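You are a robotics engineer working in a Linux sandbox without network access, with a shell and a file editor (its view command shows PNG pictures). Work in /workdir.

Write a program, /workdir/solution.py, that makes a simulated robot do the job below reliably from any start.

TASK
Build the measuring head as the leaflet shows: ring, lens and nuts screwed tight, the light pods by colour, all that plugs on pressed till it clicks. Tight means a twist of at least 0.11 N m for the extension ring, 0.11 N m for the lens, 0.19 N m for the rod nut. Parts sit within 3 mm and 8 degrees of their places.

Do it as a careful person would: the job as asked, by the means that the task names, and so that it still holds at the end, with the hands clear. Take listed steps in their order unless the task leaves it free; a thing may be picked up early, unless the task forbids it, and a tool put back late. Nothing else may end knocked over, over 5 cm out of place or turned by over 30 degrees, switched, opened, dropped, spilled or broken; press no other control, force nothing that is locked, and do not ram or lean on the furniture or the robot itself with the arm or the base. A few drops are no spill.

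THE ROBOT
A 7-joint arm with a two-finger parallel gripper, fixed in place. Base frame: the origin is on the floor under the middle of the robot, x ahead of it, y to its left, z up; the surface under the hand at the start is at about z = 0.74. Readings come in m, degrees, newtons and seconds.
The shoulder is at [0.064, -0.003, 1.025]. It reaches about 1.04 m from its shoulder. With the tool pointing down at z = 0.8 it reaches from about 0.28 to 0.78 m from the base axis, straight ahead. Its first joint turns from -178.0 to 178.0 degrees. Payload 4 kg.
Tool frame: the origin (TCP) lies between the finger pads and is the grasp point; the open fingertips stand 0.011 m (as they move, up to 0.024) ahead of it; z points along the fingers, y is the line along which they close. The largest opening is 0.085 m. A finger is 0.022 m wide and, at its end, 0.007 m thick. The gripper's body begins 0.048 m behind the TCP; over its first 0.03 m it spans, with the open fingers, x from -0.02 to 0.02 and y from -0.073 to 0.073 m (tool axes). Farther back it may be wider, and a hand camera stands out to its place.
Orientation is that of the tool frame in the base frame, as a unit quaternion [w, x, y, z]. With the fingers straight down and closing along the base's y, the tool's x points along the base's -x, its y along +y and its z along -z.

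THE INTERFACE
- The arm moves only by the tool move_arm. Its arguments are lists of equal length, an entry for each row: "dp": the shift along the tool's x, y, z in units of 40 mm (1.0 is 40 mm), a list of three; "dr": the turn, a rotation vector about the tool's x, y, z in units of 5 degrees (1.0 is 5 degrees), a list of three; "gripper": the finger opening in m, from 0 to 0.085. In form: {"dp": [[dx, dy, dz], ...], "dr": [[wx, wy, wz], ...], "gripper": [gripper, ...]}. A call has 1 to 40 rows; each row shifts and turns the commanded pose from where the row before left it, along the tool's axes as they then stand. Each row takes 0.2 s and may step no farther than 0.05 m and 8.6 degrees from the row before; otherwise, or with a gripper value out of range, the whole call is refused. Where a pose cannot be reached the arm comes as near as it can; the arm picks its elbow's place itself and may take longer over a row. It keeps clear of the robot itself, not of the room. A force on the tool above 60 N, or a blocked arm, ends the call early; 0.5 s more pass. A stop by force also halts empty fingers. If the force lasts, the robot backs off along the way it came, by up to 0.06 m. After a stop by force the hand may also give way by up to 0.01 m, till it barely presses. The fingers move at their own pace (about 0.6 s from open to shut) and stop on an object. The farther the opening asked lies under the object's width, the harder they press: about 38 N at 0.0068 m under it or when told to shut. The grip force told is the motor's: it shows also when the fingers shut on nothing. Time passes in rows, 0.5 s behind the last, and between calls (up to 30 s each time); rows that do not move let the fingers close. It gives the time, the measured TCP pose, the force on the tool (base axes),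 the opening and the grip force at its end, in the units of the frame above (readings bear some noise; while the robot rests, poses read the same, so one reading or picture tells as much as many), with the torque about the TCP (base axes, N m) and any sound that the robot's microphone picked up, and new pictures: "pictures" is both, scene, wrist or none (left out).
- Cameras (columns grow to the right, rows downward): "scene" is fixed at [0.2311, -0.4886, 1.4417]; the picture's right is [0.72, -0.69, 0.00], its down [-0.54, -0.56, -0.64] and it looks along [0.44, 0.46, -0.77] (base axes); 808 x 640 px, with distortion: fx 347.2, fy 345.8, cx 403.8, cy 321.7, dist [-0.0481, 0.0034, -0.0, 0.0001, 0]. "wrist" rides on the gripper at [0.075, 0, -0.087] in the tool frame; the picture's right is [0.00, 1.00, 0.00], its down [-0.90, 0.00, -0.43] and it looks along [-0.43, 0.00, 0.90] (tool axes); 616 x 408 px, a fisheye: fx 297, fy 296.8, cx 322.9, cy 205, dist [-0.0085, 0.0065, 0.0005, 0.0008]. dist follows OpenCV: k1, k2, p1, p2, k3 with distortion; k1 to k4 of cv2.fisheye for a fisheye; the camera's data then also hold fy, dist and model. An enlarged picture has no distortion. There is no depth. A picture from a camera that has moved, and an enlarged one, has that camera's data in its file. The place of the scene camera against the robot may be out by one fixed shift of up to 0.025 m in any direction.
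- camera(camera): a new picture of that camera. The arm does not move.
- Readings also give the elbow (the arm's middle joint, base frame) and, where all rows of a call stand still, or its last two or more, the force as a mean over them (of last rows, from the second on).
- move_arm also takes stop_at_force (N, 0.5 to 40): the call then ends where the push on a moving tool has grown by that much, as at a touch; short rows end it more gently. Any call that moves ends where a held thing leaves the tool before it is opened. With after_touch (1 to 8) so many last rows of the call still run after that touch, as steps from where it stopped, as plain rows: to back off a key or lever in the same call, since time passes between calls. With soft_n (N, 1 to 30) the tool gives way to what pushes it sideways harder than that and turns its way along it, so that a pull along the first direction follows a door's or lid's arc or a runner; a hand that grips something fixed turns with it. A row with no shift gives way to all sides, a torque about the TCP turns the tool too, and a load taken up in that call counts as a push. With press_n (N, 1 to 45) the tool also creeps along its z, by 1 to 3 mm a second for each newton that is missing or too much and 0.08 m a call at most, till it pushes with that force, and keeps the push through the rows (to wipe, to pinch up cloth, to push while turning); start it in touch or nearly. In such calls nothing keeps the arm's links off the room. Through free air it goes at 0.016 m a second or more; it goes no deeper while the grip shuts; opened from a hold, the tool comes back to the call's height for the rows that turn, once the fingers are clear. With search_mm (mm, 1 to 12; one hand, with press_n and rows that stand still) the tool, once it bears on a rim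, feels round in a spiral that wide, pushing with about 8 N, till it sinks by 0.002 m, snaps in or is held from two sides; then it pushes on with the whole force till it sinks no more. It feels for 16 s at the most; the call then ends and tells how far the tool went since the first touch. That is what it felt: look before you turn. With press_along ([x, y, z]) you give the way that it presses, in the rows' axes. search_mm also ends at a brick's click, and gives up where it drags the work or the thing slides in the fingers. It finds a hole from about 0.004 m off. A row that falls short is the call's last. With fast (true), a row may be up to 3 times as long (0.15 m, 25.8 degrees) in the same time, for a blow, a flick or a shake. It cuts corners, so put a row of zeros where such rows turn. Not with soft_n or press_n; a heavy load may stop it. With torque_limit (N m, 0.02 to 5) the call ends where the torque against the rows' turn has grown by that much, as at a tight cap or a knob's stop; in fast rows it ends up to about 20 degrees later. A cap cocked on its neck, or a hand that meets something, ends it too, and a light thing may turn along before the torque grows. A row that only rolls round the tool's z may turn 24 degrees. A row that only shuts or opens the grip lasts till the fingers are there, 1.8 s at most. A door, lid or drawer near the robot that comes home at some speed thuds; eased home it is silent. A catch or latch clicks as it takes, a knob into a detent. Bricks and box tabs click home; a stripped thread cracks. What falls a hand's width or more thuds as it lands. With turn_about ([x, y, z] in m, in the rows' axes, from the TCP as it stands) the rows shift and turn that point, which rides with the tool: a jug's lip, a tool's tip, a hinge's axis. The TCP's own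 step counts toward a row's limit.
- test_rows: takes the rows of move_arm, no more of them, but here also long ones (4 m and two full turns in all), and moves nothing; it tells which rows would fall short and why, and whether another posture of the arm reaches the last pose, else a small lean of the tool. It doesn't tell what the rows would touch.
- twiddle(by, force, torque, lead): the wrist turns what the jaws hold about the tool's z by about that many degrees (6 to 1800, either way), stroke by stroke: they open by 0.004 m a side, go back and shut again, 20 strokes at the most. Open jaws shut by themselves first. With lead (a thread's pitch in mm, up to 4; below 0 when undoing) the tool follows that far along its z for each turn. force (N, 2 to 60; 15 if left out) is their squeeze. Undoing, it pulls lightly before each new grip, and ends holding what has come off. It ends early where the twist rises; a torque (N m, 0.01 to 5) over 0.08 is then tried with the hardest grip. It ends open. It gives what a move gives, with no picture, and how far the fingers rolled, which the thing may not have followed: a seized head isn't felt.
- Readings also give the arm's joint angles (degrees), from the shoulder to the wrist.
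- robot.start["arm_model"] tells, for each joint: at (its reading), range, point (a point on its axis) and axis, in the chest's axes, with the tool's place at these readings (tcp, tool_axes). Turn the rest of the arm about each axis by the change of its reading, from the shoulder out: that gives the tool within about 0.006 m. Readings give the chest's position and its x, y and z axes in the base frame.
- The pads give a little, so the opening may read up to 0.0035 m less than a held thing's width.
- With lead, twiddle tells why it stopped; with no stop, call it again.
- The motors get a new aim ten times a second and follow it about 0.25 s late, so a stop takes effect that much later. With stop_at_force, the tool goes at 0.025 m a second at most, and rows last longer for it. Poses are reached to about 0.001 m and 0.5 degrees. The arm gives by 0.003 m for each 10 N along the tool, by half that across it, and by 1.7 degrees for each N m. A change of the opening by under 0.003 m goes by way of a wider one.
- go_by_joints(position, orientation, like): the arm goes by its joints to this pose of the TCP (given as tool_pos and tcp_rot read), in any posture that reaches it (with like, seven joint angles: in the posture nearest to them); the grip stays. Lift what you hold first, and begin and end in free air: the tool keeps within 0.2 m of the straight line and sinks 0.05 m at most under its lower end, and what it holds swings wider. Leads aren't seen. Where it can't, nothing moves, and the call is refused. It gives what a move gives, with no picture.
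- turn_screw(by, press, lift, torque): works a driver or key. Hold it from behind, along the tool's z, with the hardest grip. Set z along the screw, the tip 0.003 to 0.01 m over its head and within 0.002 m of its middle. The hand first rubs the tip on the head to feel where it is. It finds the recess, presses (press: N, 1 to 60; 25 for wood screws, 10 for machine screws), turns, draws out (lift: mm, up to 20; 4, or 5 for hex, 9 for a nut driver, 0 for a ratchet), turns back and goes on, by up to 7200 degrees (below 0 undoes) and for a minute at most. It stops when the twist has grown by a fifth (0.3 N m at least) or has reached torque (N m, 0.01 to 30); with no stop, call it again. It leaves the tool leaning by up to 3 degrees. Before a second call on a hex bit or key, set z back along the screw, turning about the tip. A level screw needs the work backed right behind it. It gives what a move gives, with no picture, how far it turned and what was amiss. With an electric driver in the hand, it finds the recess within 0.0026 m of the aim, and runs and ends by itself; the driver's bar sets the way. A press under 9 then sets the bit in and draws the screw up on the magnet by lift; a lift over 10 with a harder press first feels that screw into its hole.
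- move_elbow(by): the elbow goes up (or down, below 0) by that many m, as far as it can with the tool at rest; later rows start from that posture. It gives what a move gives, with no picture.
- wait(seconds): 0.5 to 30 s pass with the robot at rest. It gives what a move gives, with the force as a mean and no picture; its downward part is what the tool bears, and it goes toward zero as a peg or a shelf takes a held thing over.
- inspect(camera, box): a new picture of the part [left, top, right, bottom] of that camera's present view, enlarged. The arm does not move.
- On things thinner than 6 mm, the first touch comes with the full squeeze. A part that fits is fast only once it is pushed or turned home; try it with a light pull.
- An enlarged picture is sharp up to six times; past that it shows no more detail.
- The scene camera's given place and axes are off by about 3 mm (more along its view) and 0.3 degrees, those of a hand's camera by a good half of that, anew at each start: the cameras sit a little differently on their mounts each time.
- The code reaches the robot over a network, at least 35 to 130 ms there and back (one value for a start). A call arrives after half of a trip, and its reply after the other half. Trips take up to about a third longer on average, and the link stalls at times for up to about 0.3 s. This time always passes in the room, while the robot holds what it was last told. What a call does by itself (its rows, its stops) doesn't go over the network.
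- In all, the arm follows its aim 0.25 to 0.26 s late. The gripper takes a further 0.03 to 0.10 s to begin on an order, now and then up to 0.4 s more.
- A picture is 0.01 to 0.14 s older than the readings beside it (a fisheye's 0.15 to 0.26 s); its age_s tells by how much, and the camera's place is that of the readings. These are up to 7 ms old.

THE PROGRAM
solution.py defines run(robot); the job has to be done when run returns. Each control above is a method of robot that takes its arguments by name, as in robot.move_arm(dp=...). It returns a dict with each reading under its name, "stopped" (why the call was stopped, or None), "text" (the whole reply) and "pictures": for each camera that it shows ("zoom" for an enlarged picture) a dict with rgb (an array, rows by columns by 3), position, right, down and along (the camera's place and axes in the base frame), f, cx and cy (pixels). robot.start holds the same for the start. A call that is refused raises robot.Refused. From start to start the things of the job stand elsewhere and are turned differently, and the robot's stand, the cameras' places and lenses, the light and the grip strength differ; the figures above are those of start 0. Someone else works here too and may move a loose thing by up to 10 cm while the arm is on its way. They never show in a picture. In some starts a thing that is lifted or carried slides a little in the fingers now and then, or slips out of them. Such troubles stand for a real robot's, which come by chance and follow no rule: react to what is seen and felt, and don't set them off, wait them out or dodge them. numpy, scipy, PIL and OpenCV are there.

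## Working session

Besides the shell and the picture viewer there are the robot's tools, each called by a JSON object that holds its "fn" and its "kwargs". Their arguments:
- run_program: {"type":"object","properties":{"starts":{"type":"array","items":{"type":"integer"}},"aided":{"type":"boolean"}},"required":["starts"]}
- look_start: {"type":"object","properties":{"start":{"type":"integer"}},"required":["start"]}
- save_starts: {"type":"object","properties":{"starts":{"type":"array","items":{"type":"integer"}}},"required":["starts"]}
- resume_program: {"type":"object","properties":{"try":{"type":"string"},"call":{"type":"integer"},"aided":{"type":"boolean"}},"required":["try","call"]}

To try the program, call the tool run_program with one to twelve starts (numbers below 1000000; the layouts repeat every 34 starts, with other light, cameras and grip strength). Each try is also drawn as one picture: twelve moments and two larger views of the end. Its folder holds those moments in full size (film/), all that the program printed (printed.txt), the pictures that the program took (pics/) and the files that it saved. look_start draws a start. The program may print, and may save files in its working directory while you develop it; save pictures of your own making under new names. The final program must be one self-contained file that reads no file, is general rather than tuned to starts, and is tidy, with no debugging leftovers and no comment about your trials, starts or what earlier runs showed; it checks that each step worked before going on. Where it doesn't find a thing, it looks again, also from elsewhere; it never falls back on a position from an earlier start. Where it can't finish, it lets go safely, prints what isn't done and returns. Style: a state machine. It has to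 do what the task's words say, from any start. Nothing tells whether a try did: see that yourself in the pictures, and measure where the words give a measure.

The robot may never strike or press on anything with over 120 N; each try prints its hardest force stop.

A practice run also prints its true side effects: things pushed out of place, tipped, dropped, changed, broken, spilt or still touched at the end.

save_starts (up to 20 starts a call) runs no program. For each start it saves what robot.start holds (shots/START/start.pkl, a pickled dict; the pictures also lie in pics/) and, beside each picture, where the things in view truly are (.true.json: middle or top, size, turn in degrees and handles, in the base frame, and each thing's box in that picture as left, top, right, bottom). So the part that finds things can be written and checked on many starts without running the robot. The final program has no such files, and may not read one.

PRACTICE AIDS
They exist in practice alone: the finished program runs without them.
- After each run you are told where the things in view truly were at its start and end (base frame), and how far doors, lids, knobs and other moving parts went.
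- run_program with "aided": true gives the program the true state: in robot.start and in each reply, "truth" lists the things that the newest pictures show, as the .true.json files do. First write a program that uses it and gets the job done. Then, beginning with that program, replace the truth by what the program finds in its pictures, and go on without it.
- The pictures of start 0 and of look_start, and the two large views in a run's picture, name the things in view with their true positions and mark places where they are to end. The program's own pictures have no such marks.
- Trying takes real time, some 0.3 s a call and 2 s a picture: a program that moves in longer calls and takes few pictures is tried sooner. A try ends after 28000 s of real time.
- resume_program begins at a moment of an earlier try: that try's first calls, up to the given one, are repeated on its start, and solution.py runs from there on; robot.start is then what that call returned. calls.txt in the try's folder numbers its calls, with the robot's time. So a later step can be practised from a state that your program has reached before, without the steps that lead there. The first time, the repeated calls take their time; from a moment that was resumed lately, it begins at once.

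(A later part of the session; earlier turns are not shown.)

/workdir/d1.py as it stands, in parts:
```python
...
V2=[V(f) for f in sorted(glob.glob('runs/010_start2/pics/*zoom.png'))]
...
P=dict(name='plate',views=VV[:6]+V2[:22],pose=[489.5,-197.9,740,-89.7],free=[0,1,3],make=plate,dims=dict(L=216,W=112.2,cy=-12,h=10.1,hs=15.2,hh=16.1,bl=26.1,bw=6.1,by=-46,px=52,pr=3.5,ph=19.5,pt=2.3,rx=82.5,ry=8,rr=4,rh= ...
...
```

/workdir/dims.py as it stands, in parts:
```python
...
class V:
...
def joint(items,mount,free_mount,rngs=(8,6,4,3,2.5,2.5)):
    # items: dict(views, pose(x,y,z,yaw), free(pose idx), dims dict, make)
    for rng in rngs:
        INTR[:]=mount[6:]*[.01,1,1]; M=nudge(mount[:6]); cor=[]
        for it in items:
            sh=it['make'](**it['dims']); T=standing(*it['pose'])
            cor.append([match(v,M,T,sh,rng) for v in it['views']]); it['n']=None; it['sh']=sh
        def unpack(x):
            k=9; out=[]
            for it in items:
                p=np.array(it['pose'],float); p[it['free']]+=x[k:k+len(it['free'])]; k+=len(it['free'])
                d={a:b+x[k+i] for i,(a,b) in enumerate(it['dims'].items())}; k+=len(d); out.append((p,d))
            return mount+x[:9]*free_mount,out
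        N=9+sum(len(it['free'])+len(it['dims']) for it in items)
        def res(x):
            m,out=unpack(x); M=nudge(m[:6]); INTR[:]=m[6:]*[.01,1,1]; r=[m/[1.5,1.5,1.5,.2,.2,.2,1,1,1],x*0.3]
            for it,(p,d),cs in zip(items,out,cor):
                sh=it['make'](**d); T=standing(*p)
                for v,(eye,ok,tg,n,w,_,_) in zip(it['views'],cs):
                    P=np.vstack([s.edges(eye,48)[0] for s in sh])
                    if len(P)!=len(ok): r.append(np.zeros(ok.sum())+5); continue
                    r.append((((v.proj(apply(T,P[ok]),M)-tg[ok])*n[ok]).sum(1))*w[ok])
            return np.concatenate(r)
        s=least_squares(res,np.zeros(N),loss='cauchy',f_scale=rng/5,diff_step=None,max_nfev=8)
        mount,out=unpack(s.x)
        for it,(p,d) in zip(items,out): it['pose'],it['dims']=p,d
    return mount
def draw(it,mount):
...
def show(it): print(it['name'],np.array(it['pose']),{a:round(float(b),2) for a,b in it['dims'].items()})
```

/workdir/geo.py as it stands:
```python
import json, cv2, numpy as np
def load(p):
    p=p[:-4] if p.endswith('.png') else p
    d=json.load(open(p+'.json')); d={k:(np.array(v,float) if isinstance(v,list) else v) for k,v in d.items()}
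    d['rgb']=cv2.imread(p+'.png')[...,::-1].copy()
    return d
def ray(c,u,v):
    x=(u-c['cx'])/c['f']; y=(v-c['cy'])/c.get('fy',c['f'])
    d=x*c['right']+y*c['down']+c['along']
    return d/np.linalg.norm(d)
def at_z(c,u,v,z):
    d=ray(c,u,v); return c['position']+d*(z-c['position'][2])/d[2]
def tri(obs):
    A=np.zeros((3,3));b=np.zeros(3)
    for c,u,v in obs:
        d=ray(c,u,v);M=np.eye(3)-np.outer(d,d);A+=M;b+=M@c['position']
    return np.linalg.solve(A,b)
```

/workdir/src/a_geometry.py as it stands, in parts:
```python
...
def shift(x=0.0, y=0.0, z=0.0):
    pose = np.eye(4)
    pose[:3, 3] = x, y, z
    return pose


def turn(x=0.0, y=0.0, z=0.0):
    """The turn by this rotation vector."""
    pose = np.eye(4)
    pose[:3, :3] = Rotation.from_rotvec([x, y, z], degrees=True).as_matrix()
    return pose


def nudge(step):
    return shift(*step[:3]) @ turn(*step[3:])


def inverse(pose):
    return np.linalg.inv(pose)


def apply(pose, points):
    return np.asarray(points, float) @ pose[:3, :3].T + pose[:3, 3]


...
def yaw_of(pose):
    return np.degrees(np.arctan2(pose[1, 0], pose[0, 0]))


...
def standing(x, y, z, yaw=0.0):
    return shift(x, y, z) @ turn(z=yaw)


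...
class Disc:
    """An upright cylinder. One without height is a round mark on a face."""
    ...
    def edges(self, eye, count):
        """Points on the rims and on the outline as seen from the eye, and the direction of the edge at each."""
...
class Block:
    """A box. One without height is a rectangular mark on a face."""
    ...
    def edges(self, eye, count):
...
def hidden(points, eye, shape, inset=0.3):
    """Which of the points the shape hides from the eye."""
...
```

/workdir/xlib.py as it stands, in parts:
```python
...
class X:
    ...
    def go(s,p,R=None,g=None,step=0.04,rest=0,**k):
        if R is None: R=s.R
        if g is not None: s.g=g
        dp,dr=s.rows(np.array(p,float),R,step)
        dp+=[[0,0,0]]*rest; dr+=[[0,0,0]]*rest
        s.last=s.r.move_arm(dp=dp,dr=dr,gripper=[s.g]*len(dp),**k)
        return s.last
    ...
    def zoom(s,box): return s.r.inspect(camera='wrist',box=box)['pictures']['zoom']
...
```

View /workdir/v/a.png

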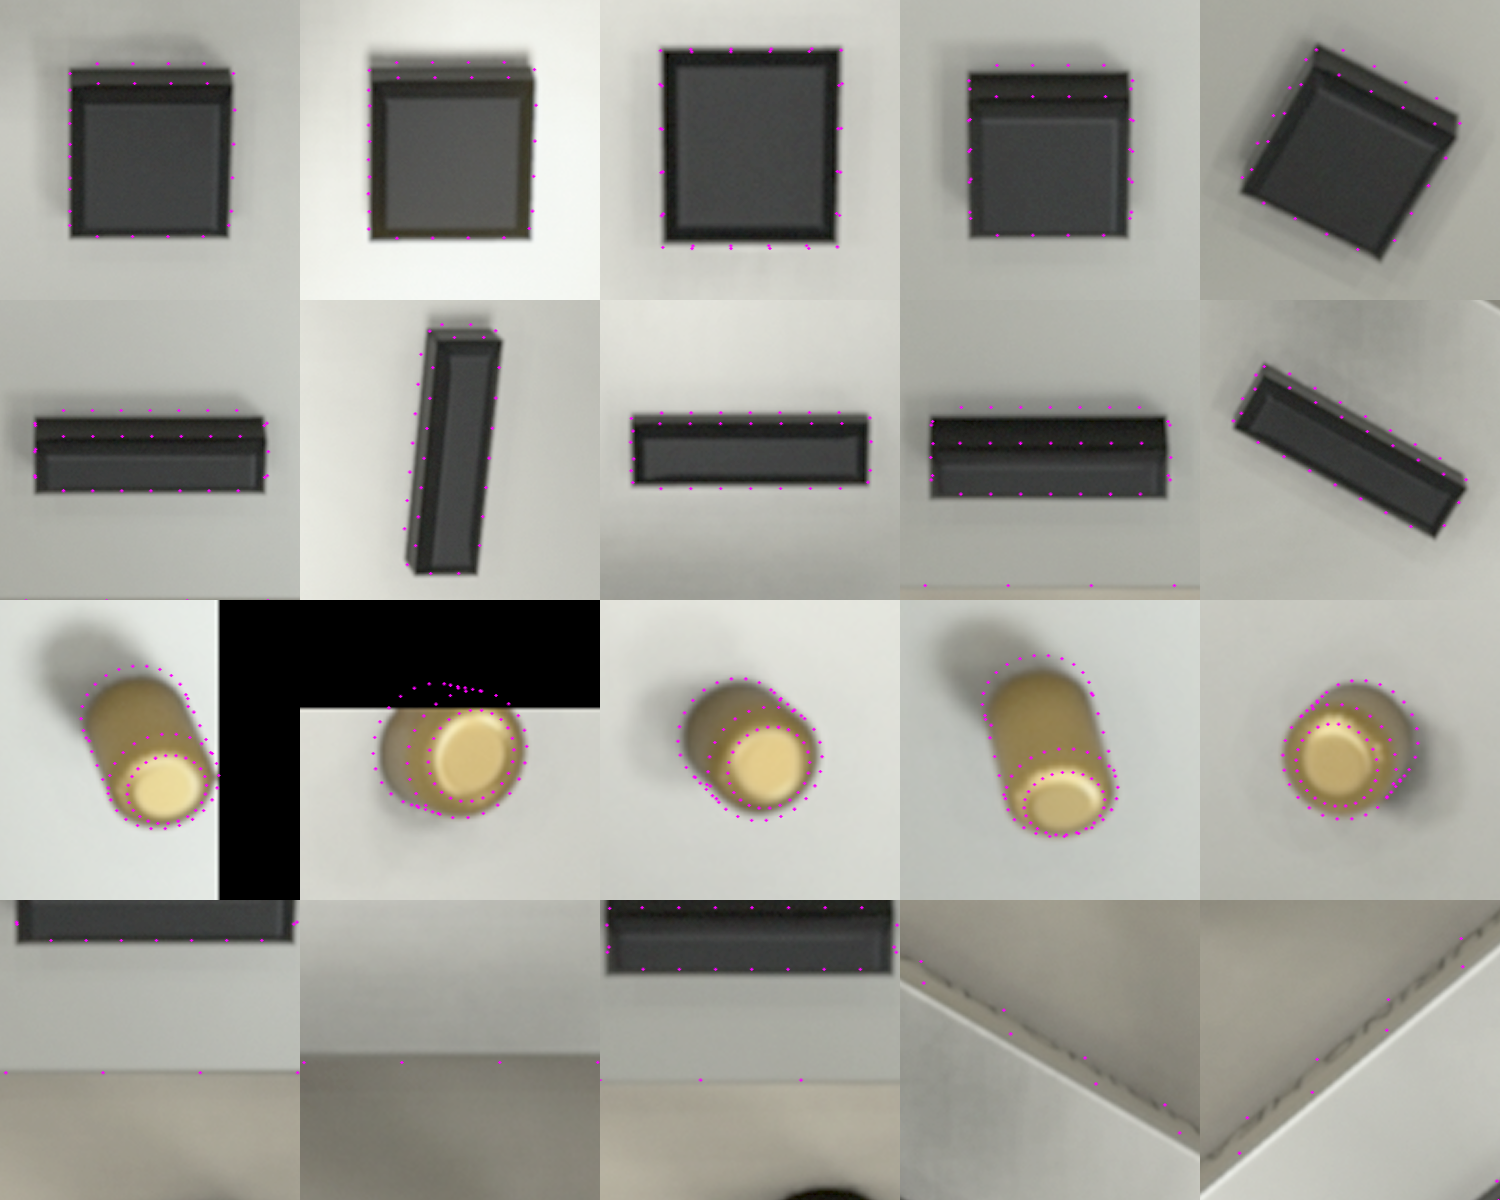

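```bash
cd /workdir
python3 - <<'E'
import json,cv2,numpy as np
ims=[]
for s in (1,5,8,10,18,20,21,23,24,26,29,31,33):
    best=None
    for c in ('scene','wrist'):
        for t in json.load(open(f'shots/{s}/pics/000_{c}.true.json'))['things']:
            if t['foot_top_z'][0] not in (0.74,0.75):
                b=t['box']; a=(b[2]-b[0])*(b[3]-b[1])
                if best is None or a>best[0]: best=(a,c,b)
    a,c,b=best; im=cv2.imread(f'shots/{s}/pics/000_{c}.png'); u,v=(b[0]+b[2])/2,(b[1]+b[3])/2
    o=cv2.warpAffine(im,np.array([[2,0,150-2*u],[0,2,130-2*v]]),(300,260),flags=cv2.INTER_CUBIC); cv2.putText(o,str(s),(3,15),0,.6,(0,255,255),2); ims.append(o)
ims+=[ims[0]*0]*2
cv2.imwrite('v/a.png',np.vstack([np.hstack(ims[k:k+5]) for k in (0,5,10)]))
E
cat > d2.py <<'E'
from d1 import *
def plate2(hs,hh,bl,bw,by,px,pr,ph,rx,ry,rr,rh):
    return [Block(hs,hs,12,hh),Block(bl,bw,12,hh,y=by)]+[d for s in(-1,1) for d in (Disc(pr,12,ph,x=s*px,y=by),Disc(rr,12,rh,x=s*rx,y=ry))]
P.update(make=plate2,pose=[489.55,-197.3,740,-89.98],dims=dict(hs=15.6,hh=17,bl=25.7,bw=6.6,by=-46,px=52,pr=3.4,ph=21,rx=82,ry=8,rr=3.8,rh=98.8))
m=pickle.load(open('dims.pkl','rb'))[2]; m[6:]=0; m[2]+=0.7
m=joint([P],m,np.array([1,1,1,1,1,1,0,0,0]),(4,3,3,2.5,2.5)); print(m); show(P)
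m2=joint([P],m,np.ones(9),(3,2.5,2.5)); print(m2); show(P)
for i in I: joint([i],m2,0,(14,10,8,6,4,3,2.5)); show(i)
def bridge(L,W,h,R,hy,rx,rr,px,py0,py1,r0,r1,ph,sl,sw,sx,sy):
    return [Block(L,W,0,h),Disc(R,h,h,y=hy)]+[d for s in (-1,1) for d in [Disc(rr,h,h,x=s*rx,y=hy+8),Block(sl,sw,h,h,x=s*sx,y=sy)]+[e for y in (py0,py1) for e in (Disc(r0,h,h,x=s*px,y=y),Disc(r1,h,h,x=s*px,y=y),Disc(2.9,h,ph,x=s*px,y=y))]]
B=dict(name='bridge',views=V2[22:]+VV[26:],pose=[671,-535,740,102],free=[0,1,3],make=bridge,dims=dict(L=192.1,W=58.1,h=8,R=18,hy=0,rx=82,rr=4.5,px=32,py0=-17,py1=17,r0=6.5,r1=11.5,ph=16,sl=40.1,sw=8.1,sx=70,sy=-22))
joint([B],m2,0,(14,10,8,6,4,3,2.5)); show(B)
pickle.dump(m2,open('mount2.pkl','wb'))
cv2.imwrite('v/b.png',np.hstack(draw(B,m2)[0:4:3]))
E
time python3 d2.py
```

```text
[-0.86 -0.17  1.52 -0.06 -0.16  0.11  0.    0.    0.  ]
plate [ 489.54 -197.3   740.    -90.  ] {'hs': 15.67, 'hh': 17.07, 'bl': 25.73, 'bw': 6.66, 'by': -46.03, 'px': 52.0, 'pr': 3.37, 'ph': 20.38, 'rx': 82.03, 'ry': 8.07, 'rr': 3.78, 'rh': 98.73}
[-0.86 -0.17  1.52 -0.06 -0.16  0.11  0.   -0.   -0.  ]
plate [ 489.54 -197.3   740.    -90.  ] {'hs': 15.67, 'hh': 17.07, 'bl': 25.73, 'bw': 6.66, 'by': -46.03, 'px': 52.0, 'pr': 3.37, 'ph': 20.38, 'rx': 82.03, 'ry': 8.07, 'rr': 3.78, 'rh': 98.73}
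camera [300.71   0.97 740.    54.44] {'s': 35.47, 'h': 24.52, 'r': 15.68, 'H': 30.48, 'ri': 13.39}
ring [371.21 -89.24 740.     0.  ] {'r': 15.68, 'z0': 4.14, 'H': 16.66, 'ri': 13.42}
lens [503.06  91.21 740.     0.  ] {'r': 15.96, 'z0': 5.02, 'z1': 30.83, 'rn': 12.88, 'H': 37.27, 'rg': 10.52, 'zb': 18.77}
filter [ 575.33 -128.76  740.      0.  ] {'r': 15.64, 'H': 11.73, 'ri': 13.15}
laser [481.9   17.76 740.     0.  ] {'r': 6.66, 'a': 15.61, 'b': 24.94, 'c': 30.7, 'H': 42.19, 'rt': 5.84, 'rd': 2.03}
driver [474.52 -18.83 740.   167.99] {'L': 44.07, 'W': 20.0, 'h': 12.18, 'fl': 15.5, 'ft': 1.67, 'H': 18.12, 'p': 5.0}
nut [ 400.6 -268.5  740.     0. ] {'r': 12.76, 'H': 14.86, 'ri': 4.35}
pod [ 351.79 -359.36  740.      0.  ] {'r': 8.79, 'h': 11.25, 'H': 15.81, 'ri': 6.31}
podw [ 581.51 -290.08  740.      0.  ] {'r': 8.85, 'h': 10.79, 'H': 15.62, 'ri': 6.3}
tube [615.41 175.69 750.     0.  ] {'r': 7.75, 'H': 69.16, 'ri': 4.91}
bridge [ 671.08 -534.82  740.    101.95] {'L': 192.11, 'W': 58.1, 'h': 8.18, 'R': 18.02, 'hy': 0.03, 'rx': 82.05, 'rr': 4.51, 'px': 32.28, 'py0': -17.02, 'py1': 17.01, 'r0': 6.42, 'r1': 11.51, 'ph': 15.97, 'sl': 40.1, 'sw': 8.09, 'sx': 70.03, 'sy': -22.17}Traceback (most recent call last):
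  File "<stdin>", line 8, in <module>
KeyError: 'box'

real	0m28.431s
user	0m30.798s
sys	0m0.414s
```

View /workdir/v/a.png

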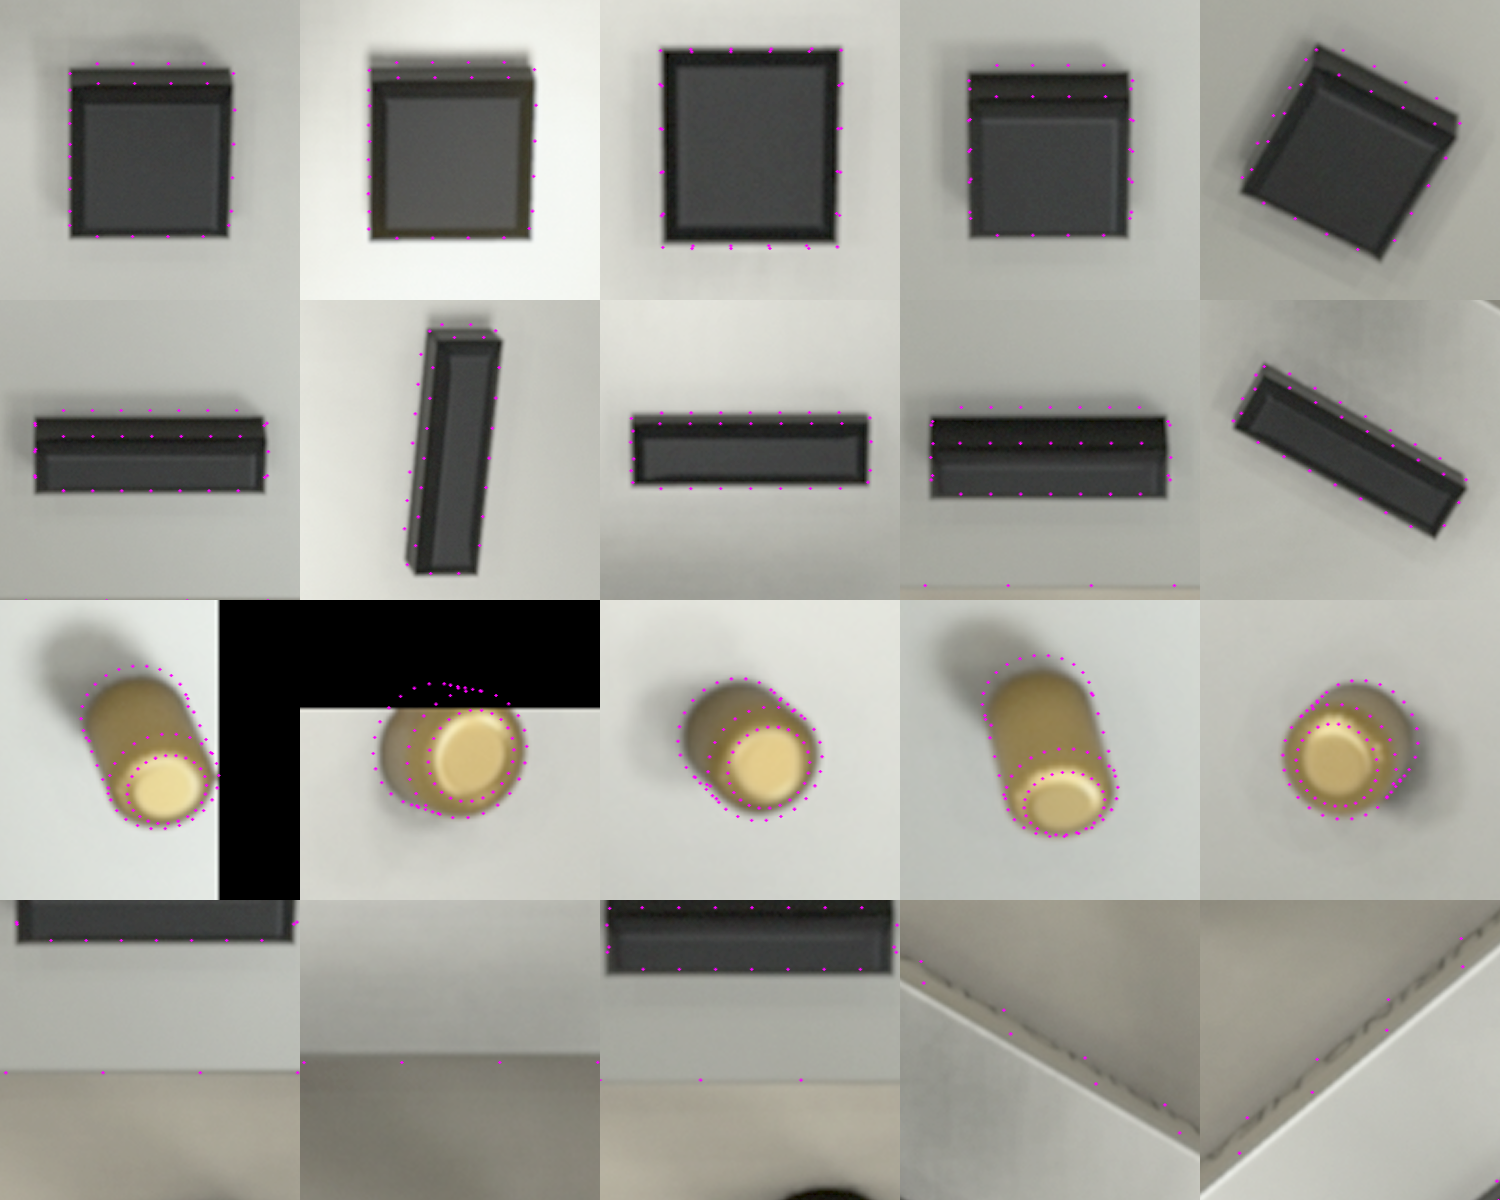

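View /workdir/v/b.png

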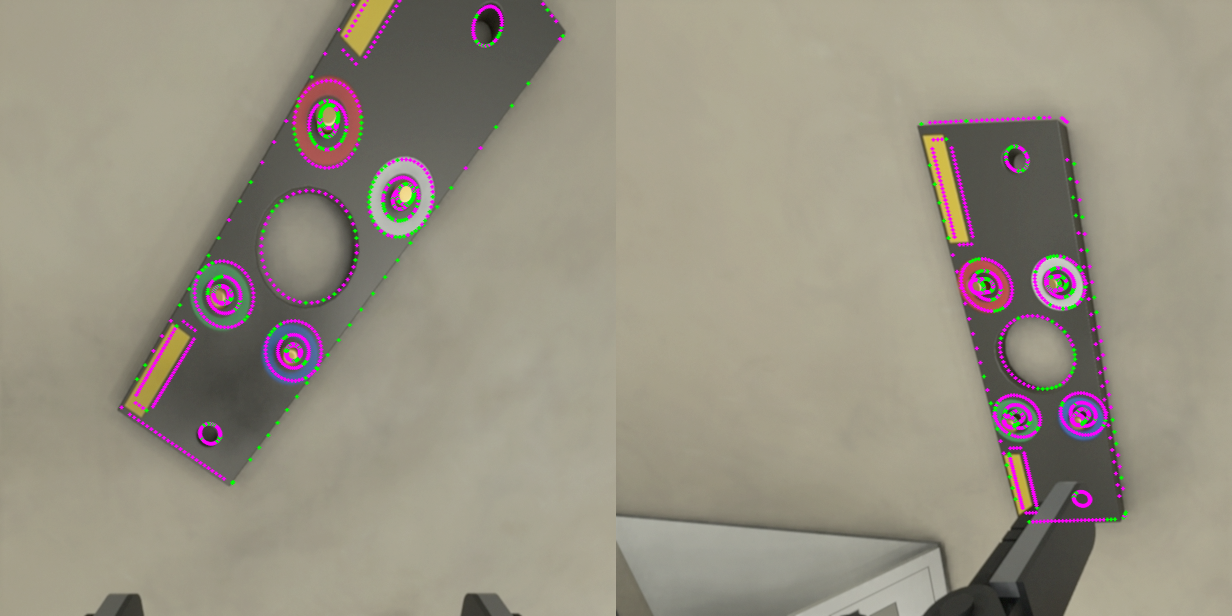

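```bash
cd /workdir; python3 - <<'E'
s=open('dims.py').read()
s=s.replace("""        s=least_squares(res,np.zeros(N),loss='cauchy',f_scale=rng/5,diff_step=None,max_nfev=8)
        mount,out=unpack(s.x)
""","""        r0=res(np.zeros(N)); J=np.stack([(res(np.eye(N)[k]*1e-4)-r0)/1e-4 if (k>=9 or np.any(np.ones(9)[k]*(np.ones(9)*free_mount)[k])) else 0*r0 for k in range(N)],1); x=np.zeros(N)
        for _ in range(8):
            w=1/(1+((r0+J@x)/(rng/4))**2); x=-np.linalg.solve(J.T@(J*w[:,None])+1e-3*np.eye(N),J.T@(w*r0))
        mount,out=unpack(x)
""")
open('dims.py','w').write(s)
s=open('d2.py').read()
s=s.replace("R=18,","R=19,").replace("sl=40.1,sw=8.1,sx=70,sy=-22","sl=40.1,sw=8.1,sx=72,sy=-24").replace("(14,10,8,6,4,3,2.5)","(14,10,8,8,6,6,4,4,3,3,2.5)")
open('d2.py','w').write(s)
import json,cv2,numpy as np
ims=[]
for s in (1,5,8,10,18,20,21,23,24,26,29,31,33):
    best=None
    for c in ('scene','wrist'):
        for t in json.load(open(f'shots/{s}/pics/000_{c}.true.json'))['things']:
            if t['foot_top_z'][0] not in (0.74,0.75) and 'box' in t:
                b=t['box']; a=(b[2]-b[0])*(b[3]-b[1])
                if best is None or a>best[0]: best=(a,c,b)
    a,c,b=best; im=cv2.imread(f'shots/{s}/pics/000_{c}.png'); u,v=(b[0]+b[2])/2,(b[1]+b[3])/2
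    o=cv2.warpAffine(im,np.array([[2,0,150-2*u],[0,2,130-2*v]]),(300,260),flags=cv2.INTER_CUBIC); cv2.putText(o,str(s),(3,15),0,.6,(0,255,255),2); ims.append(o)
ims+=[ims[0]*0]*2
cv2.imwrite('v/a.png',np.vstack([np.hstack(ims[k:k+5]) for k in (0,5,10)]))
E
time python3 d2.py
```

```text
[-0.87 -0.25  1.83 -0.06 -0.15  0.12  0.    0.    0.  ]
plate [ 489.52 -197.29  740.    -90.01] {'hs': 15.66, 'hh': 16.94, 'bl': 25.68, 'bw': 6.7, 'by': -46.0, 'px': 51.97, 'pr': 3.4, 'ph': 19.95, 'rx': 81.98, 'ry': 8.09, 'rr': 3.79, 'rh': 98.51}
[-0.94 -0.31  1.93 -0.05 -0.15  0.12 -0.02 -0.19 -0.15]
plate [ 489.53 -197.29  740.    -90.  ] {'hs': 15.66, 'hh': 16.89, 'bl': 25.65, 'bw': 6.71, 'by': -46.01, 'px': 51.97, 'pr': 3.4, 'ph': 19.87, 'rx': 81.96, 'ry': 8.08, 'rr': 3.78, 'rh': 98.47}
camera [300.68   0.99 740.    54.47] {'s': 35.79, 'h': 23.84, 'r': 15.66, 'H': 30.11, 'ri': 13.39}
ring [371.17 -89.19 740.     0.  ] {'r': 15.66, 'z0': 3.82, 'H': 16.32, 'ri': 13.41}
lens [503.02  91.23 740.     0.  ] {'r': 15.9, 'z0': 4.44, 'z1': 30.28, 'rn': 12.81, 'H': 36.85, 'rg': 10.5, 'zb': 18.19}
filter [ 575.25 -128.77  740.      0.  ] {'r': 15.64, 'H': 11.25, 'ri': 13.15}
laser [481.97  18.15 740.     0.  ] {'r': 6.2, 'a': 14.94, 'b': 24.18, 'c': 30.32, 'H': 42.39, 'rt': 5.98, 'rd': 1.91}
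driver [474.6  -18.53 740.   167.92] {'L': 43.68, 'W': 19.43, 'h': 12.9, 'fl': 15.81, 'ft': 1.81, 'H': 17.7, 'p': 5.0}
nut [ 400.59 -268.46  740.      0.  ] {'r': 12.73, 'H': 14.51, 'ri': 4.35}
pod [ 351.99 -359.52  740.      0.  ] {'r': 9.0, 'h': 9.06, 'H': 15.47, 'ri': 6.38}
podw [ 581.53 -290.04  740.      0.  ] {'r': 8.86, 'h': 10.59, 'H': 15.34, 'ri': 6.27}
tube [615.37 175.7  750.     0.  ] {'r': 7.75, 'H': 68.81, 'ri': 4.91}
bridge [ 670.52 -533.82  740.    101.83] {'L': 191.71, 'W': 57.29, 'h': 9.76, 'R': 18.93, 'hy': -0.16, 'rx': 81.87, 'rr': 4.66, 'px': 33.03, 'py0': -17.2, 'py1': 16.77, 'r0': 6.76, 'r1': 11.58, 'ph': 16.69, 'sl': 40.36, 'sw': 8.28, 'sx': 71.99, 'sy': -23.14}
real	0m11.549s
user	0m13.288s
sys	0m0.396s
```

View /workdir/v/a.png

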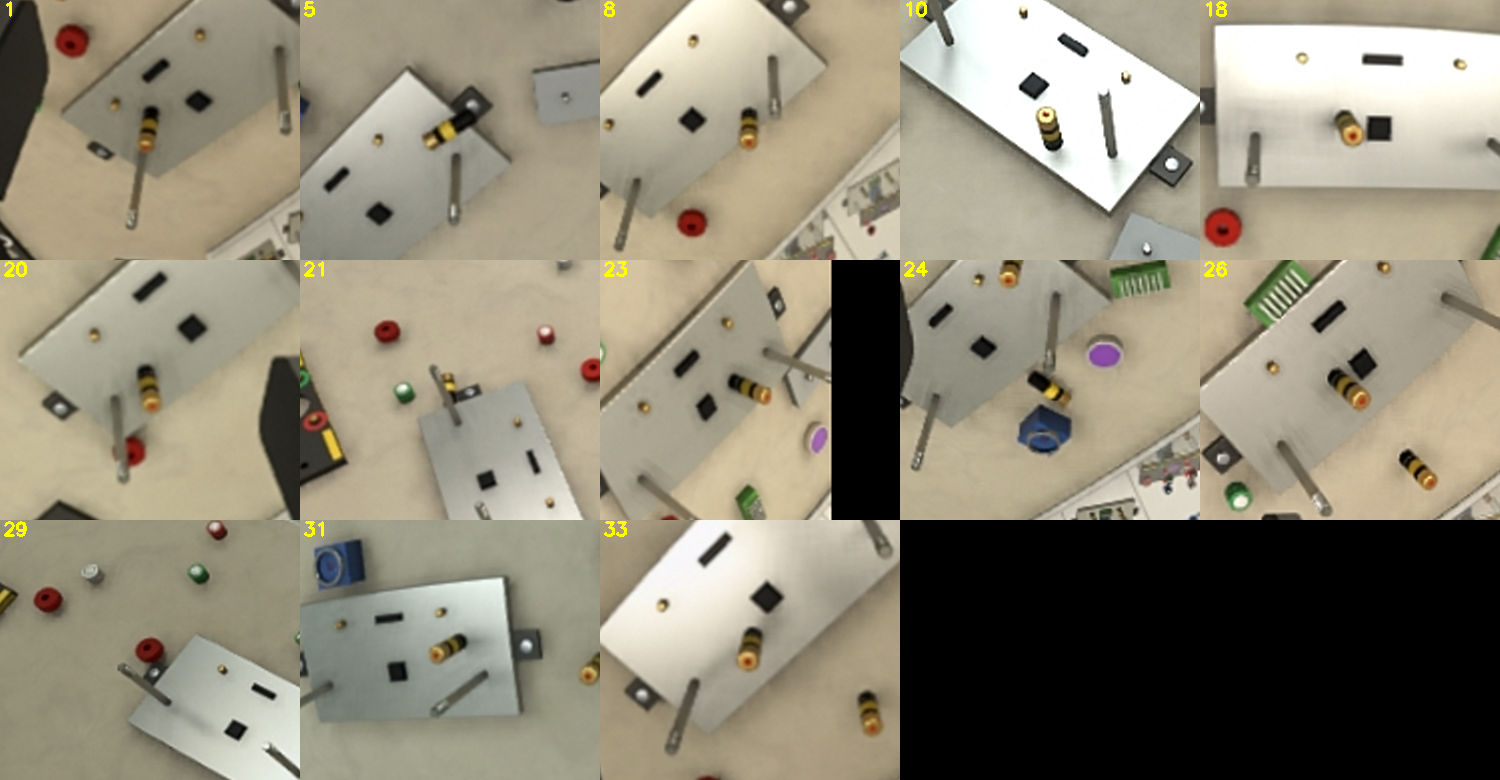

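```bash
cd /workdir; cat > src/b_parts.py <<'E'


# ---------------------------------------------------------------- the things of the job

PLATE_TOP = 12.0
ROD_TOP = 100.0
RODS = ((-82.0, 8.0), (82.0, 8.0))
LASER_PINS = ((-52.0, -46.0), (52.0, -46.0))
POD_PINS = ((-33.0, -17.0), (33.0, -17.0), (33.0, 17.0), (-33.0, 17.0))

# The base plate's frame lies on the table under the camera's header, x along the rods, y to the back.
PLATE_SLAB = (Block(216, 112, 0, PLATE_TOP, "grey", y=-12),
              *(Block(24, 20, 0, 5, x=x, y=-12) for x in (-120, 120)))
PLATE_FITTINGS = (Block(15.66, 15.66, PLATE_TOP, 16.9, "black"), Block(25.66, 6.7, PLATE_TOP, 16.9, "black", y=-46),
                  *(Disc(3.4, PLATE_TOP, 20, "gold", x, y) for x, y in LASER_PINS),
                  *(Disc(3.8, PLATE_TOP, 98.6, "", x, y) for x, y in RODS))
PLATE = PLATE_SLAB + PLATE_FITTINGS


def pod_shape(colour):
    return Disc(8.9, 0, 11.5, colour), Disc(6.3, 11.5, 15, "grey")


SHAPES = {
    "camera": (Block(35.8, 35.8, 0, 24, "blue"), Disc(15.7, 24, 30, "grey"), Disc(13.4, 30, 30, "blue")),
    "ring": (Disc(12.6, 0, 4, "gold"), Disc(15.7, 4, 16, "gold"), Disc(13.4, 16, 16)),
    "lens": (Disc(12.6, 0, 4), Disc(15.9, 4, 30, "black"), Disc(12.8, 30, 36.7, "black"), Disc(10.5, 36.7, 36.7)),
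    "filter": (Disc(15.65, 0, 11, "grey"), Disc(13.15, 11, 11, "purple")),
    "laser": (Disc(6.9, 0, 16, "black"), Disc(6.9, 16, 25, "gold"), Disc(6.9, 25, 31, "black"),
              Disc(6.9, 31, 40.5, "gold"), Disc(5.5, 42, 42, "gold"), Disc(2.4, 42, 42, "red")),
    "driver": (Block(43.8, 19.8, 0, 12, "green"), *(Block(1.7, 15.8, 12, 18, x=5 * k) for k in range(-3, 4))),
    "tube": (Disc(7.75, 0, 70, "grey"), Disc(4.9, 70, 70)),
    "nut": (Disc(12.75, 0, 14.5, "red"), Disc(4.35, 14.5, 14.5)),
    "pod": pod_shape(""),
    "bridge": (Block(191.8, 57.6, 0, 10, "black"), Disc(19, 10, 10, "table"),
               *(Disc(4.65, 10, 10, "", x, y) for x, y in RODS),
               *(Block(40, 8, 10, 10, "gold", x, -23) for x in (-72, 72)),
               *(Disc(r, 10, 10, "", x, y) for r in (11.6, 6.8) for x, y in POD_PINS),
               *(Disc(2.9, 10, 16, "", x, y) for x, y in POD_PINS)),
}
E
cat > src/c_hand.py <<'E'


# ---------------------------------------------------------------- the hand and its reach

WIDEST = 85.0
DOWN = turn(x=180)
MOUNT = shift(75, 0, -88) @ turn(y=-25.5) @ turn(z=90)
SHOULDER = np.array([60.0, 0.0, 1025.0])


def fingertip(opening):
    """How far the fingertips stand ahead of the TCP."""
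    return np.sqrt(57.5 ** 2 - (opening / 2 - 5.5) ** 2) - 33


def hand_shape(opening):
    """Boxes that enclose the hand, in the tool frame."""
    tip, inner = fingertip(opening), opening / 2
    elbow = 66 + max(0.0, inner - 20) / 2
    finger = ((22, inner, inner + 8, tip - 38, tip), (15, inner, inner + 15, tip - 42, tip - 5),
              (30, inner + 2, inner + 35, tip - 60, tip - 38), (36, 0, inner + 18, -85, tip - 50),
              (28, inner + 15, (inner + 35 + elbow) / 2, -70, tip - 50), (28, 20, elbow, -97, tip - 72))
    shape = [Block(depth, far - near, z0, z1, y=side * (near + far) / 2)
             for depth, near, far, z0, z1 in finger for side in (-1, 1)]
    return shape + [Block(40, 86, -100, -51), Block(78, 78, -310, -100), Block(24, 36, -123, -84, x=-44),
                    Block(70, 36, -128, -84, x=68), Block(50, 92, -172, -133, x=57)]
E
cat > src/d_vision.py <<'E'


# ---------------------------------------------------------------- pictures and edge fitting

class View:
    """An undistorted picture of the hand camera, with the camera's pose."""

    def __init__(self, picture, opening, mount_error):
        self.rgb, self.f = picture["rgb"], picture["f"]
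        self.middle = np.array([picture["cx"], picture["cy"]])
        axes = np.stack([picture["right"], picture["down"], picture["along"]], 1)
        self.given = shift(*np.asarray(picture["position"]) * 1000)
        self.given[:3, :3] = Rotation.from_matrix(axes).as_matrix()
        self.pose = self.given @ nudge(mount_error)
        self.tool = self.given @ inverse(MOUNT)
        self.blinds = [(hand_shape(opening)[:13], self.tool)]
        self.tone = np.sqrt(self.rgb.astype(np.float32) + 10)
        self.smooth = cv2.GaussianBlur(self.tone, (0, 0), 1.1)

    @property
    def eye(self):
        return self.pose[:3, 3]

    def project(self, points, pose=None):
        pose = self.pose if pose is None else pose
        seen = (points - pose[:3, 3]) @ pose[:3, :3]
        return self.middle + self.f * seen[..., :2] / np.maximum(seen[..., 2:], 1.0)

    def on_level(self, pixels, z):
        """Where the rays of these pixels meet the level z."""
        flat = (np.asarray(pixels, float) - self.middle) / self.f
        rays = np.concatenate([flat, np.ones(flat.shape[:-1] + (1,))], -1) @ self.pose[:3, :3].T
        return self.eye + rays * (z - self.eye[2]) / np.minimum(rays[..., 2:], -1e-3)

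    def inside(self, pixels, margin=3):
        return ((pixels >= margin) & (pixels <= np.array(self.rgb.shape[1::-1]) - 1 - margin)).all(-1)

    def shows(self, points):
        """Which points lie in the picture with nothing known in front of them."""
        result = self.inside(self.project(points))
        for shape, pose in self.blinds:
            back = inverse(pose)
            result &= ~hidden(apply(back, points), apply(back, self.eye), shape, -0.3)
        return result

    def scale(self, point):
        """Pixels per mm at a point."""
        return self.f / max(20.0, (point - self.eye) @ self.pose[:3, 2])

    def slopes(self, blur):
        """The products of the colour gradients (uu, uv, vv), scaled so that a step gives about its height."""
        smooth = cv2.GaussianBlur(self.tone, (0, 0), blur)
        du, dv = (cv2.Sobel(smooth, cv2.CV_32F, k, 1 - k, scale=np.hypot(blur, 1.2) / 3.2) for k in (1, 0))
        return np.stack([(du * du).sum(2), (du * dv).sum(2), (dv * dv).sum(2)], 2)


def visible_edges(shape, pose, view, count=40):
    """Points on the edges that the view shows, and their directions, in the shape's frame."""
    eye = apply(inverse(pose), view.eye)
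    points, ways = (np.vstack(found) for found in zip(*(s.edges(eye, count) for s in shape)))
    keep = ~hidden(points, eye, shape) & view.shows(apply(pose, points))
    return points[keep], ways[keep]


def normals(view, points, ways):
    along = view.project(points + 0.1 * ways) - view.project(points)
    return along[..., ::-1] * [1, -1] / (np.linalg.norm(along, axis=-1, keepdims=True) + 1e-9)


def lookup(image, pixels):
    u, v = (np.clip(np.rint(pixels[..., k]), 0, image.shape[1 - k] - 1).astype(int) for k in (0, 1))
    return image[v, u]


def place(poses, points):
    """The points under each of many poses."""
    return points @ poses[:, :3, :3].transpose(0, 2, 1) + poses[:, None, :3, 3]


def edge_scores(view, slopes, poses, points, ways):
    """For each pose, from 0 to 1: how well the picture has edges along those of the shape."""
    world = place(poses, points)
    across = normals(view, world, ways @ poses[:, :3, :3].transpose(0, 2, 1))
    g = lookup(slopes, view.project(world))
    square = g[..., 0] * across[..., 0] ** 2 + 2 * g[..., 1] * across.prod(-1) + g[..., 2] * across[..., 1] ** 2
    strength = np.sqrt(np.maximum(square, 0))
    straight = square / (g[..., 0] + g[..., 2] + 1e-3)
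    return (straight ** 2 * strength / (strength + 1.5)).mean(1)


def steps_within(ranges, pitches):
    """A grid of small moves (three shifts, three turns), as poses."""
    axes = [np.linspace(-r, r, 2 * int(np.ceil(r / p)) + 1) if r else [0.0] for r, p in zip(ranges, pitches)]
    grid = np.stack(np.meshgrid(*axes, indexing="ij"), -1).reshape(-1, 6)
    poses = np.tile(np.eye(4), (len(grid), 1, 1))
    poses[:, :3, 3] = grid[:, :3]
    poses[:, :3, :3] = Rotation.from_rotvec(grid[:, 3:], degrees=True).as_matrix()
    return poses


def radius_of(shape):
    return max(np.hypot(abs(s.x) + s.length / 2, abs(s.y) + s.width / 2) if isinstance(s, Block)
               else np.hypot(s.x, s.y) + s.r for s in shape)


def align(shape, pose, views, ranges, axes=None, pitch=0.5):
    """The pose within these ranges at which the shape's edges meet those of the pictures best.

    The moves are taken along the axes of the pose `axes` and about its origin."""
    axes = pose if axes is None else axes
    swing = np.degrees(pitch / max(radius_of(shape), 15)) * 1.5
    poses = axes @ steps_within(ranges, [pitch] * 3 + [swing] * 3) @ inverse(axes) @ pose
    total = np.zeros(len(poses))
    for view in views:
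        points, ways = visible_edges(shape, pose, view, 20)
        if len(points):
            slopes = view.slopes(max(1.0, 0.5 * pitch * view.scale(pose[:3, 3])))
            total += len(points) * np.concatenate([edge_scores(view, slopes, poses[k:k + 2000], points, ways)
                                                   for k in range(0, len(poses), 2000)])
    return poses[np.argmax(total)]


def nearest_edges(view, pixels, across, reach):
    """How far along each normal the clearest edge lies, and how much it counts."""
    steps = np.arange(-reach - 1, reach + 1.01, 0.5)
    grid = (pixels[:, None] + steps[:, None] * across[:, None]).astype(np.float32)
    profile = cv2.remap(view.smooth, grid[..., 0], grid[..., 1], cv2.INTER_LINEAR, borderMode=cv2.BORDER_REPLICATE)
    strength = np.linalg.norm(profile[:, 2:] - profile[:, :-2], axis=2)
    before, here, after = strength[:, :-2], strength[:, 1:-1], strength[:, 2:]
    merit = np.where((here >= before) & (here >= after), here, 0) * np.exp(-(steps[2:-2] / reach) ** 2)
    rows, best = np.arange(len(pixels)), merit.argmax(1)
    a, b, c = before[rows, best], here[rows, best], after[rows, best]
    offset = steps[2:-2][best] + np.clip(0.25 * (a - c) / np.minimum(a - 2 * b + c, -1e-6), -0.5, 0.5)
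    return offset, np.where(merit[rows, best] > 0, np.clip((b - 0.08) / 0.5, 0, 1), 0)


def fit(shape, pose, views, spread, axes=None, mount_error=None):
    """Refines a pose by the edges in the views. Gives the pose and the share of the edges that were found.

    spread holds how far each of the six moves (along `axes`) is expected to go. With mount_error, that
    array is refined as well, and the views are corrected by it."""
    axes = pose if axes is None else axes
    held = inverse(axes) @ pose
    spread = np.concatenate([spread, [0] * 6 if mount_error is None else [2, 2, 2, 0.3, 0.3, 0.3]]).astype(float)
    free = np.flatnonzero(spread)
    state = np.concatenate([np.zeros(6), np.zeros(6) if mount_error is None else mount_error])

    def seen(state, view, points):
        camera = view.pose if mount_error is None else view.given @ nudge(state[6:])
        return view.project(apply(axes @ nudge(state[:6]) @ held, points), camera)

    share = 0.0
    for reach_mm in (0.9, 0.7, 0.5, 0.4, 0.3, 0.3):
        slopes, offsets, weights, widths = [], [], [], []
        for view in views:
            points, ways = visible_edges(shape, pose, view)
            if not len(points):
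                continue
            pixels = seen(state, view, points)
            across = normals(view, apply(pose, points), ways @ pose[:3, :3].T)
            reach = max(2.0, round(2 * reach_mm * view.scale(pose[:3, 3])) / 2)
            offset, weight = nearest_edges(view, pixels, across, reach)
            slopes.append(np.stack([((seen(state + 1e-3 * np.eye(12)[k], view, points) - pixels) * across).sum(1) / 1e-3
                                    for k in free], 1))
            offsets.append(offset)
            weights.append(weight)
            widths.append(np.full(len(points), 0.4 * reach))
        if not slopes:
            return pose, 0.0
        slope, offset, weight, width = map(np.concatenate, (slopes, offsets, weights, widths))
        prior, step = np.diag(spread[free] ** -2.0), np.zeros(len(free))
        for _ in range(6):
            trust = weight / (1 + ((offset - slope @ step) / width) ** 2) / width ** 2 / 10
            step = np.linalg.solve(slope.T @ (slope * trust[:, None]) + prior,
                                   slope.T @ (trust * offset) - prior @ state[free])
        state[free] += step
        pose = axes @ nudge(state[:6]) @ held
        share = float(np.mean((weight > 0.1) & (np.abs(offset - slope @ step) < 1.5 * width)))
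        if mount_error is not None:
            mount_error[:] = state[6:]
            for view in views:
                view.pose = view.given @ nudge(mount_error)
    return pose, share
E
cat > dev.py <<'E'
import glob, json, pickle, sys, time
exec(''.join(open(f).read() for f in sorted(glob.glob('/workdir/src/[a-z]_*.py'))))
from geo import load
np.set_printoptions(suppress=True,precision=2,linewidth=170)
def overlay(view,things,gamma=0.7,count=30):
    im=(255*(view.rgb[...,::-1]/255.)**gamma).astype(np.uint8).copy()
    for shape,pose in things:
        P,_=visible_edges(shape,pose,view,count)
        for p in view.project(apply(pose,P)): cv2.circle(im,(int(p[0]*16),int(p[1]*16)),18,(255,0,255),-1,cv2.LINE_AA,4)
    return im
def grid(ims,cols,out,scale=1.0):
    ims=[cv2.resize(i,None,fx=scale,fy=scale,interpolation=cv2.INTER_AREA) for i in ims]; ims+=[ims[0]*0]*(-len(ims)%cols)
    cv2.imwrite(out,np.vstack([np.hstack(ims[k:k+cols]) for k in range(0,len(ims),cols)]))
E
cat > t1.py <<'E'
from dev import *
F=sorted(glob.glob('runs/006_start2/pics/*zoom.png')); G=sorted(glob.glob('runs/010_start2/pics/*zoom.png'))
for sel in (F[:6]+G[:22],G[:22],F[:6],[G[k] for k in (0,1,8,9,16,17)],[G[k] for k in (2,3,6,7,18,19)],[G[k] for k in (4,5,12,13,20,21)]):
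    m=np.zeros(6); vs=[View(load(f),85,m) for f in sel]; T=standing(490,-197,740,-89.5)
    for _ in range(3): T,q=fit(PLATE_FITTINGS,T,vs,[5,5,0,0,0,3],mount_error=m)
    print(m,T[:3,3],round(yaw_of(T),2),round(q,2))
    if len(sel)==28: M=m.copy()
np.save('mount2.npy',M)
ims=[]
for k,(n,x,y,z,yaw) in enumerate([('camera',301,0,740,54),('ring',371,-90,740,0),('lens',503,91,740,0),('filter',575,-129,740,0),('laser',482,17,740,0),('driver',475,-19,740,168),('nut',401,-269,740,0),('pod',352,-360,740,0),('pod',582,-291,740,0),('tube',616,175,750,0)]):
    out=[]
    for f in F[6+2*k:8+2*k]:
        v=View(load(f),85,M); t=time.time(); yr=4 if n in('camera','driver') else 0
        T=align(SHAPES[n],standing(x+2,y-1.5,z,yaw+yr/2),[v],[4,4,0,0,0,yr]); T,q=fit(SHAPES[n],T,[v],[2,2,0,0,0,yr]); out+=[T[:2,3],round(yaw_of(T),1),round(q,2)]
    print(n,*out,round(time.time()-t,2))
    if n in ('laser','pod','lens'): ims.append(overlay(v,[(SHAPES[n],T)])[100:560,78:538])
grid(ims,4,'v/a.png')
E
python3 t1.py
```

```text
[-0.88 -0.3   1.77 -0.07 -0.15  0.12] [ 489.53 -197.29  740.  ] -90.0 0.83
[-0.95 -0.21  1.75 -0.06 -0.14  0.12] [ 489.53 -197.3   740.  ] -89.99 0.82
[-0.89 -0.14  1.73 -0.01 -0.12 -0.02] [ 489.57 -197.29  740.  ] -89.87 0.86
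[-0.99  0.35  1.6   0.05 -0.11  0.07] [ 489.55 -197.45  740.  ] -89.95 0.88
[-1.28 -0.65  2.13 -0.12 -0.1   0.02] [ 489.54 -197.03  740.  ] -89.89 0.87
[-0.62 -0.17  1.64 -0.08 -0.18 -0.01] [ 489.6  -197.12  740.  ] -89.86 0.88
camera [300.57   1.06] 54.3 0.81 [300.66   0.86] 54.4 0.87 0.07
ring [370.92 -88.95] 0.0 0.87 [371.09 -89.36] 0.0 0.83 0.04
lens [502.86  91.29] 0.0 0.79 [503.26  91.09] 0.0 0.78 0.04
filter [ 574.3  -128.31] 0.0 0.91 [ 575.16 -128.93] 0.0 0.93 0.05
laser [482.52  18.59] 0.0 0.74 [481.45  18.24] 0.0 0.71 0.05
driver [474.59 -18.47] 167.5 0.71 [474.54 -18.86] 167.5 0.79 0.1
nut [ 400.54 -268.38] 0.0 0.86 [ 400.57 -268.53] 0.0 0.81 0.04
pod [ 351.83 -359.12] 0.0 0.65 [ 351.82 -359.62] 0.0 0.61 0.04
pod [ 581.29 -288.44] 0.0 0.32 [ 580.03 -291.01] 0.0 0.52 0.04
tube [615.8  175.27] 0.0 0.78 [615.55 176.31] 0.0 0.8 0.03
```

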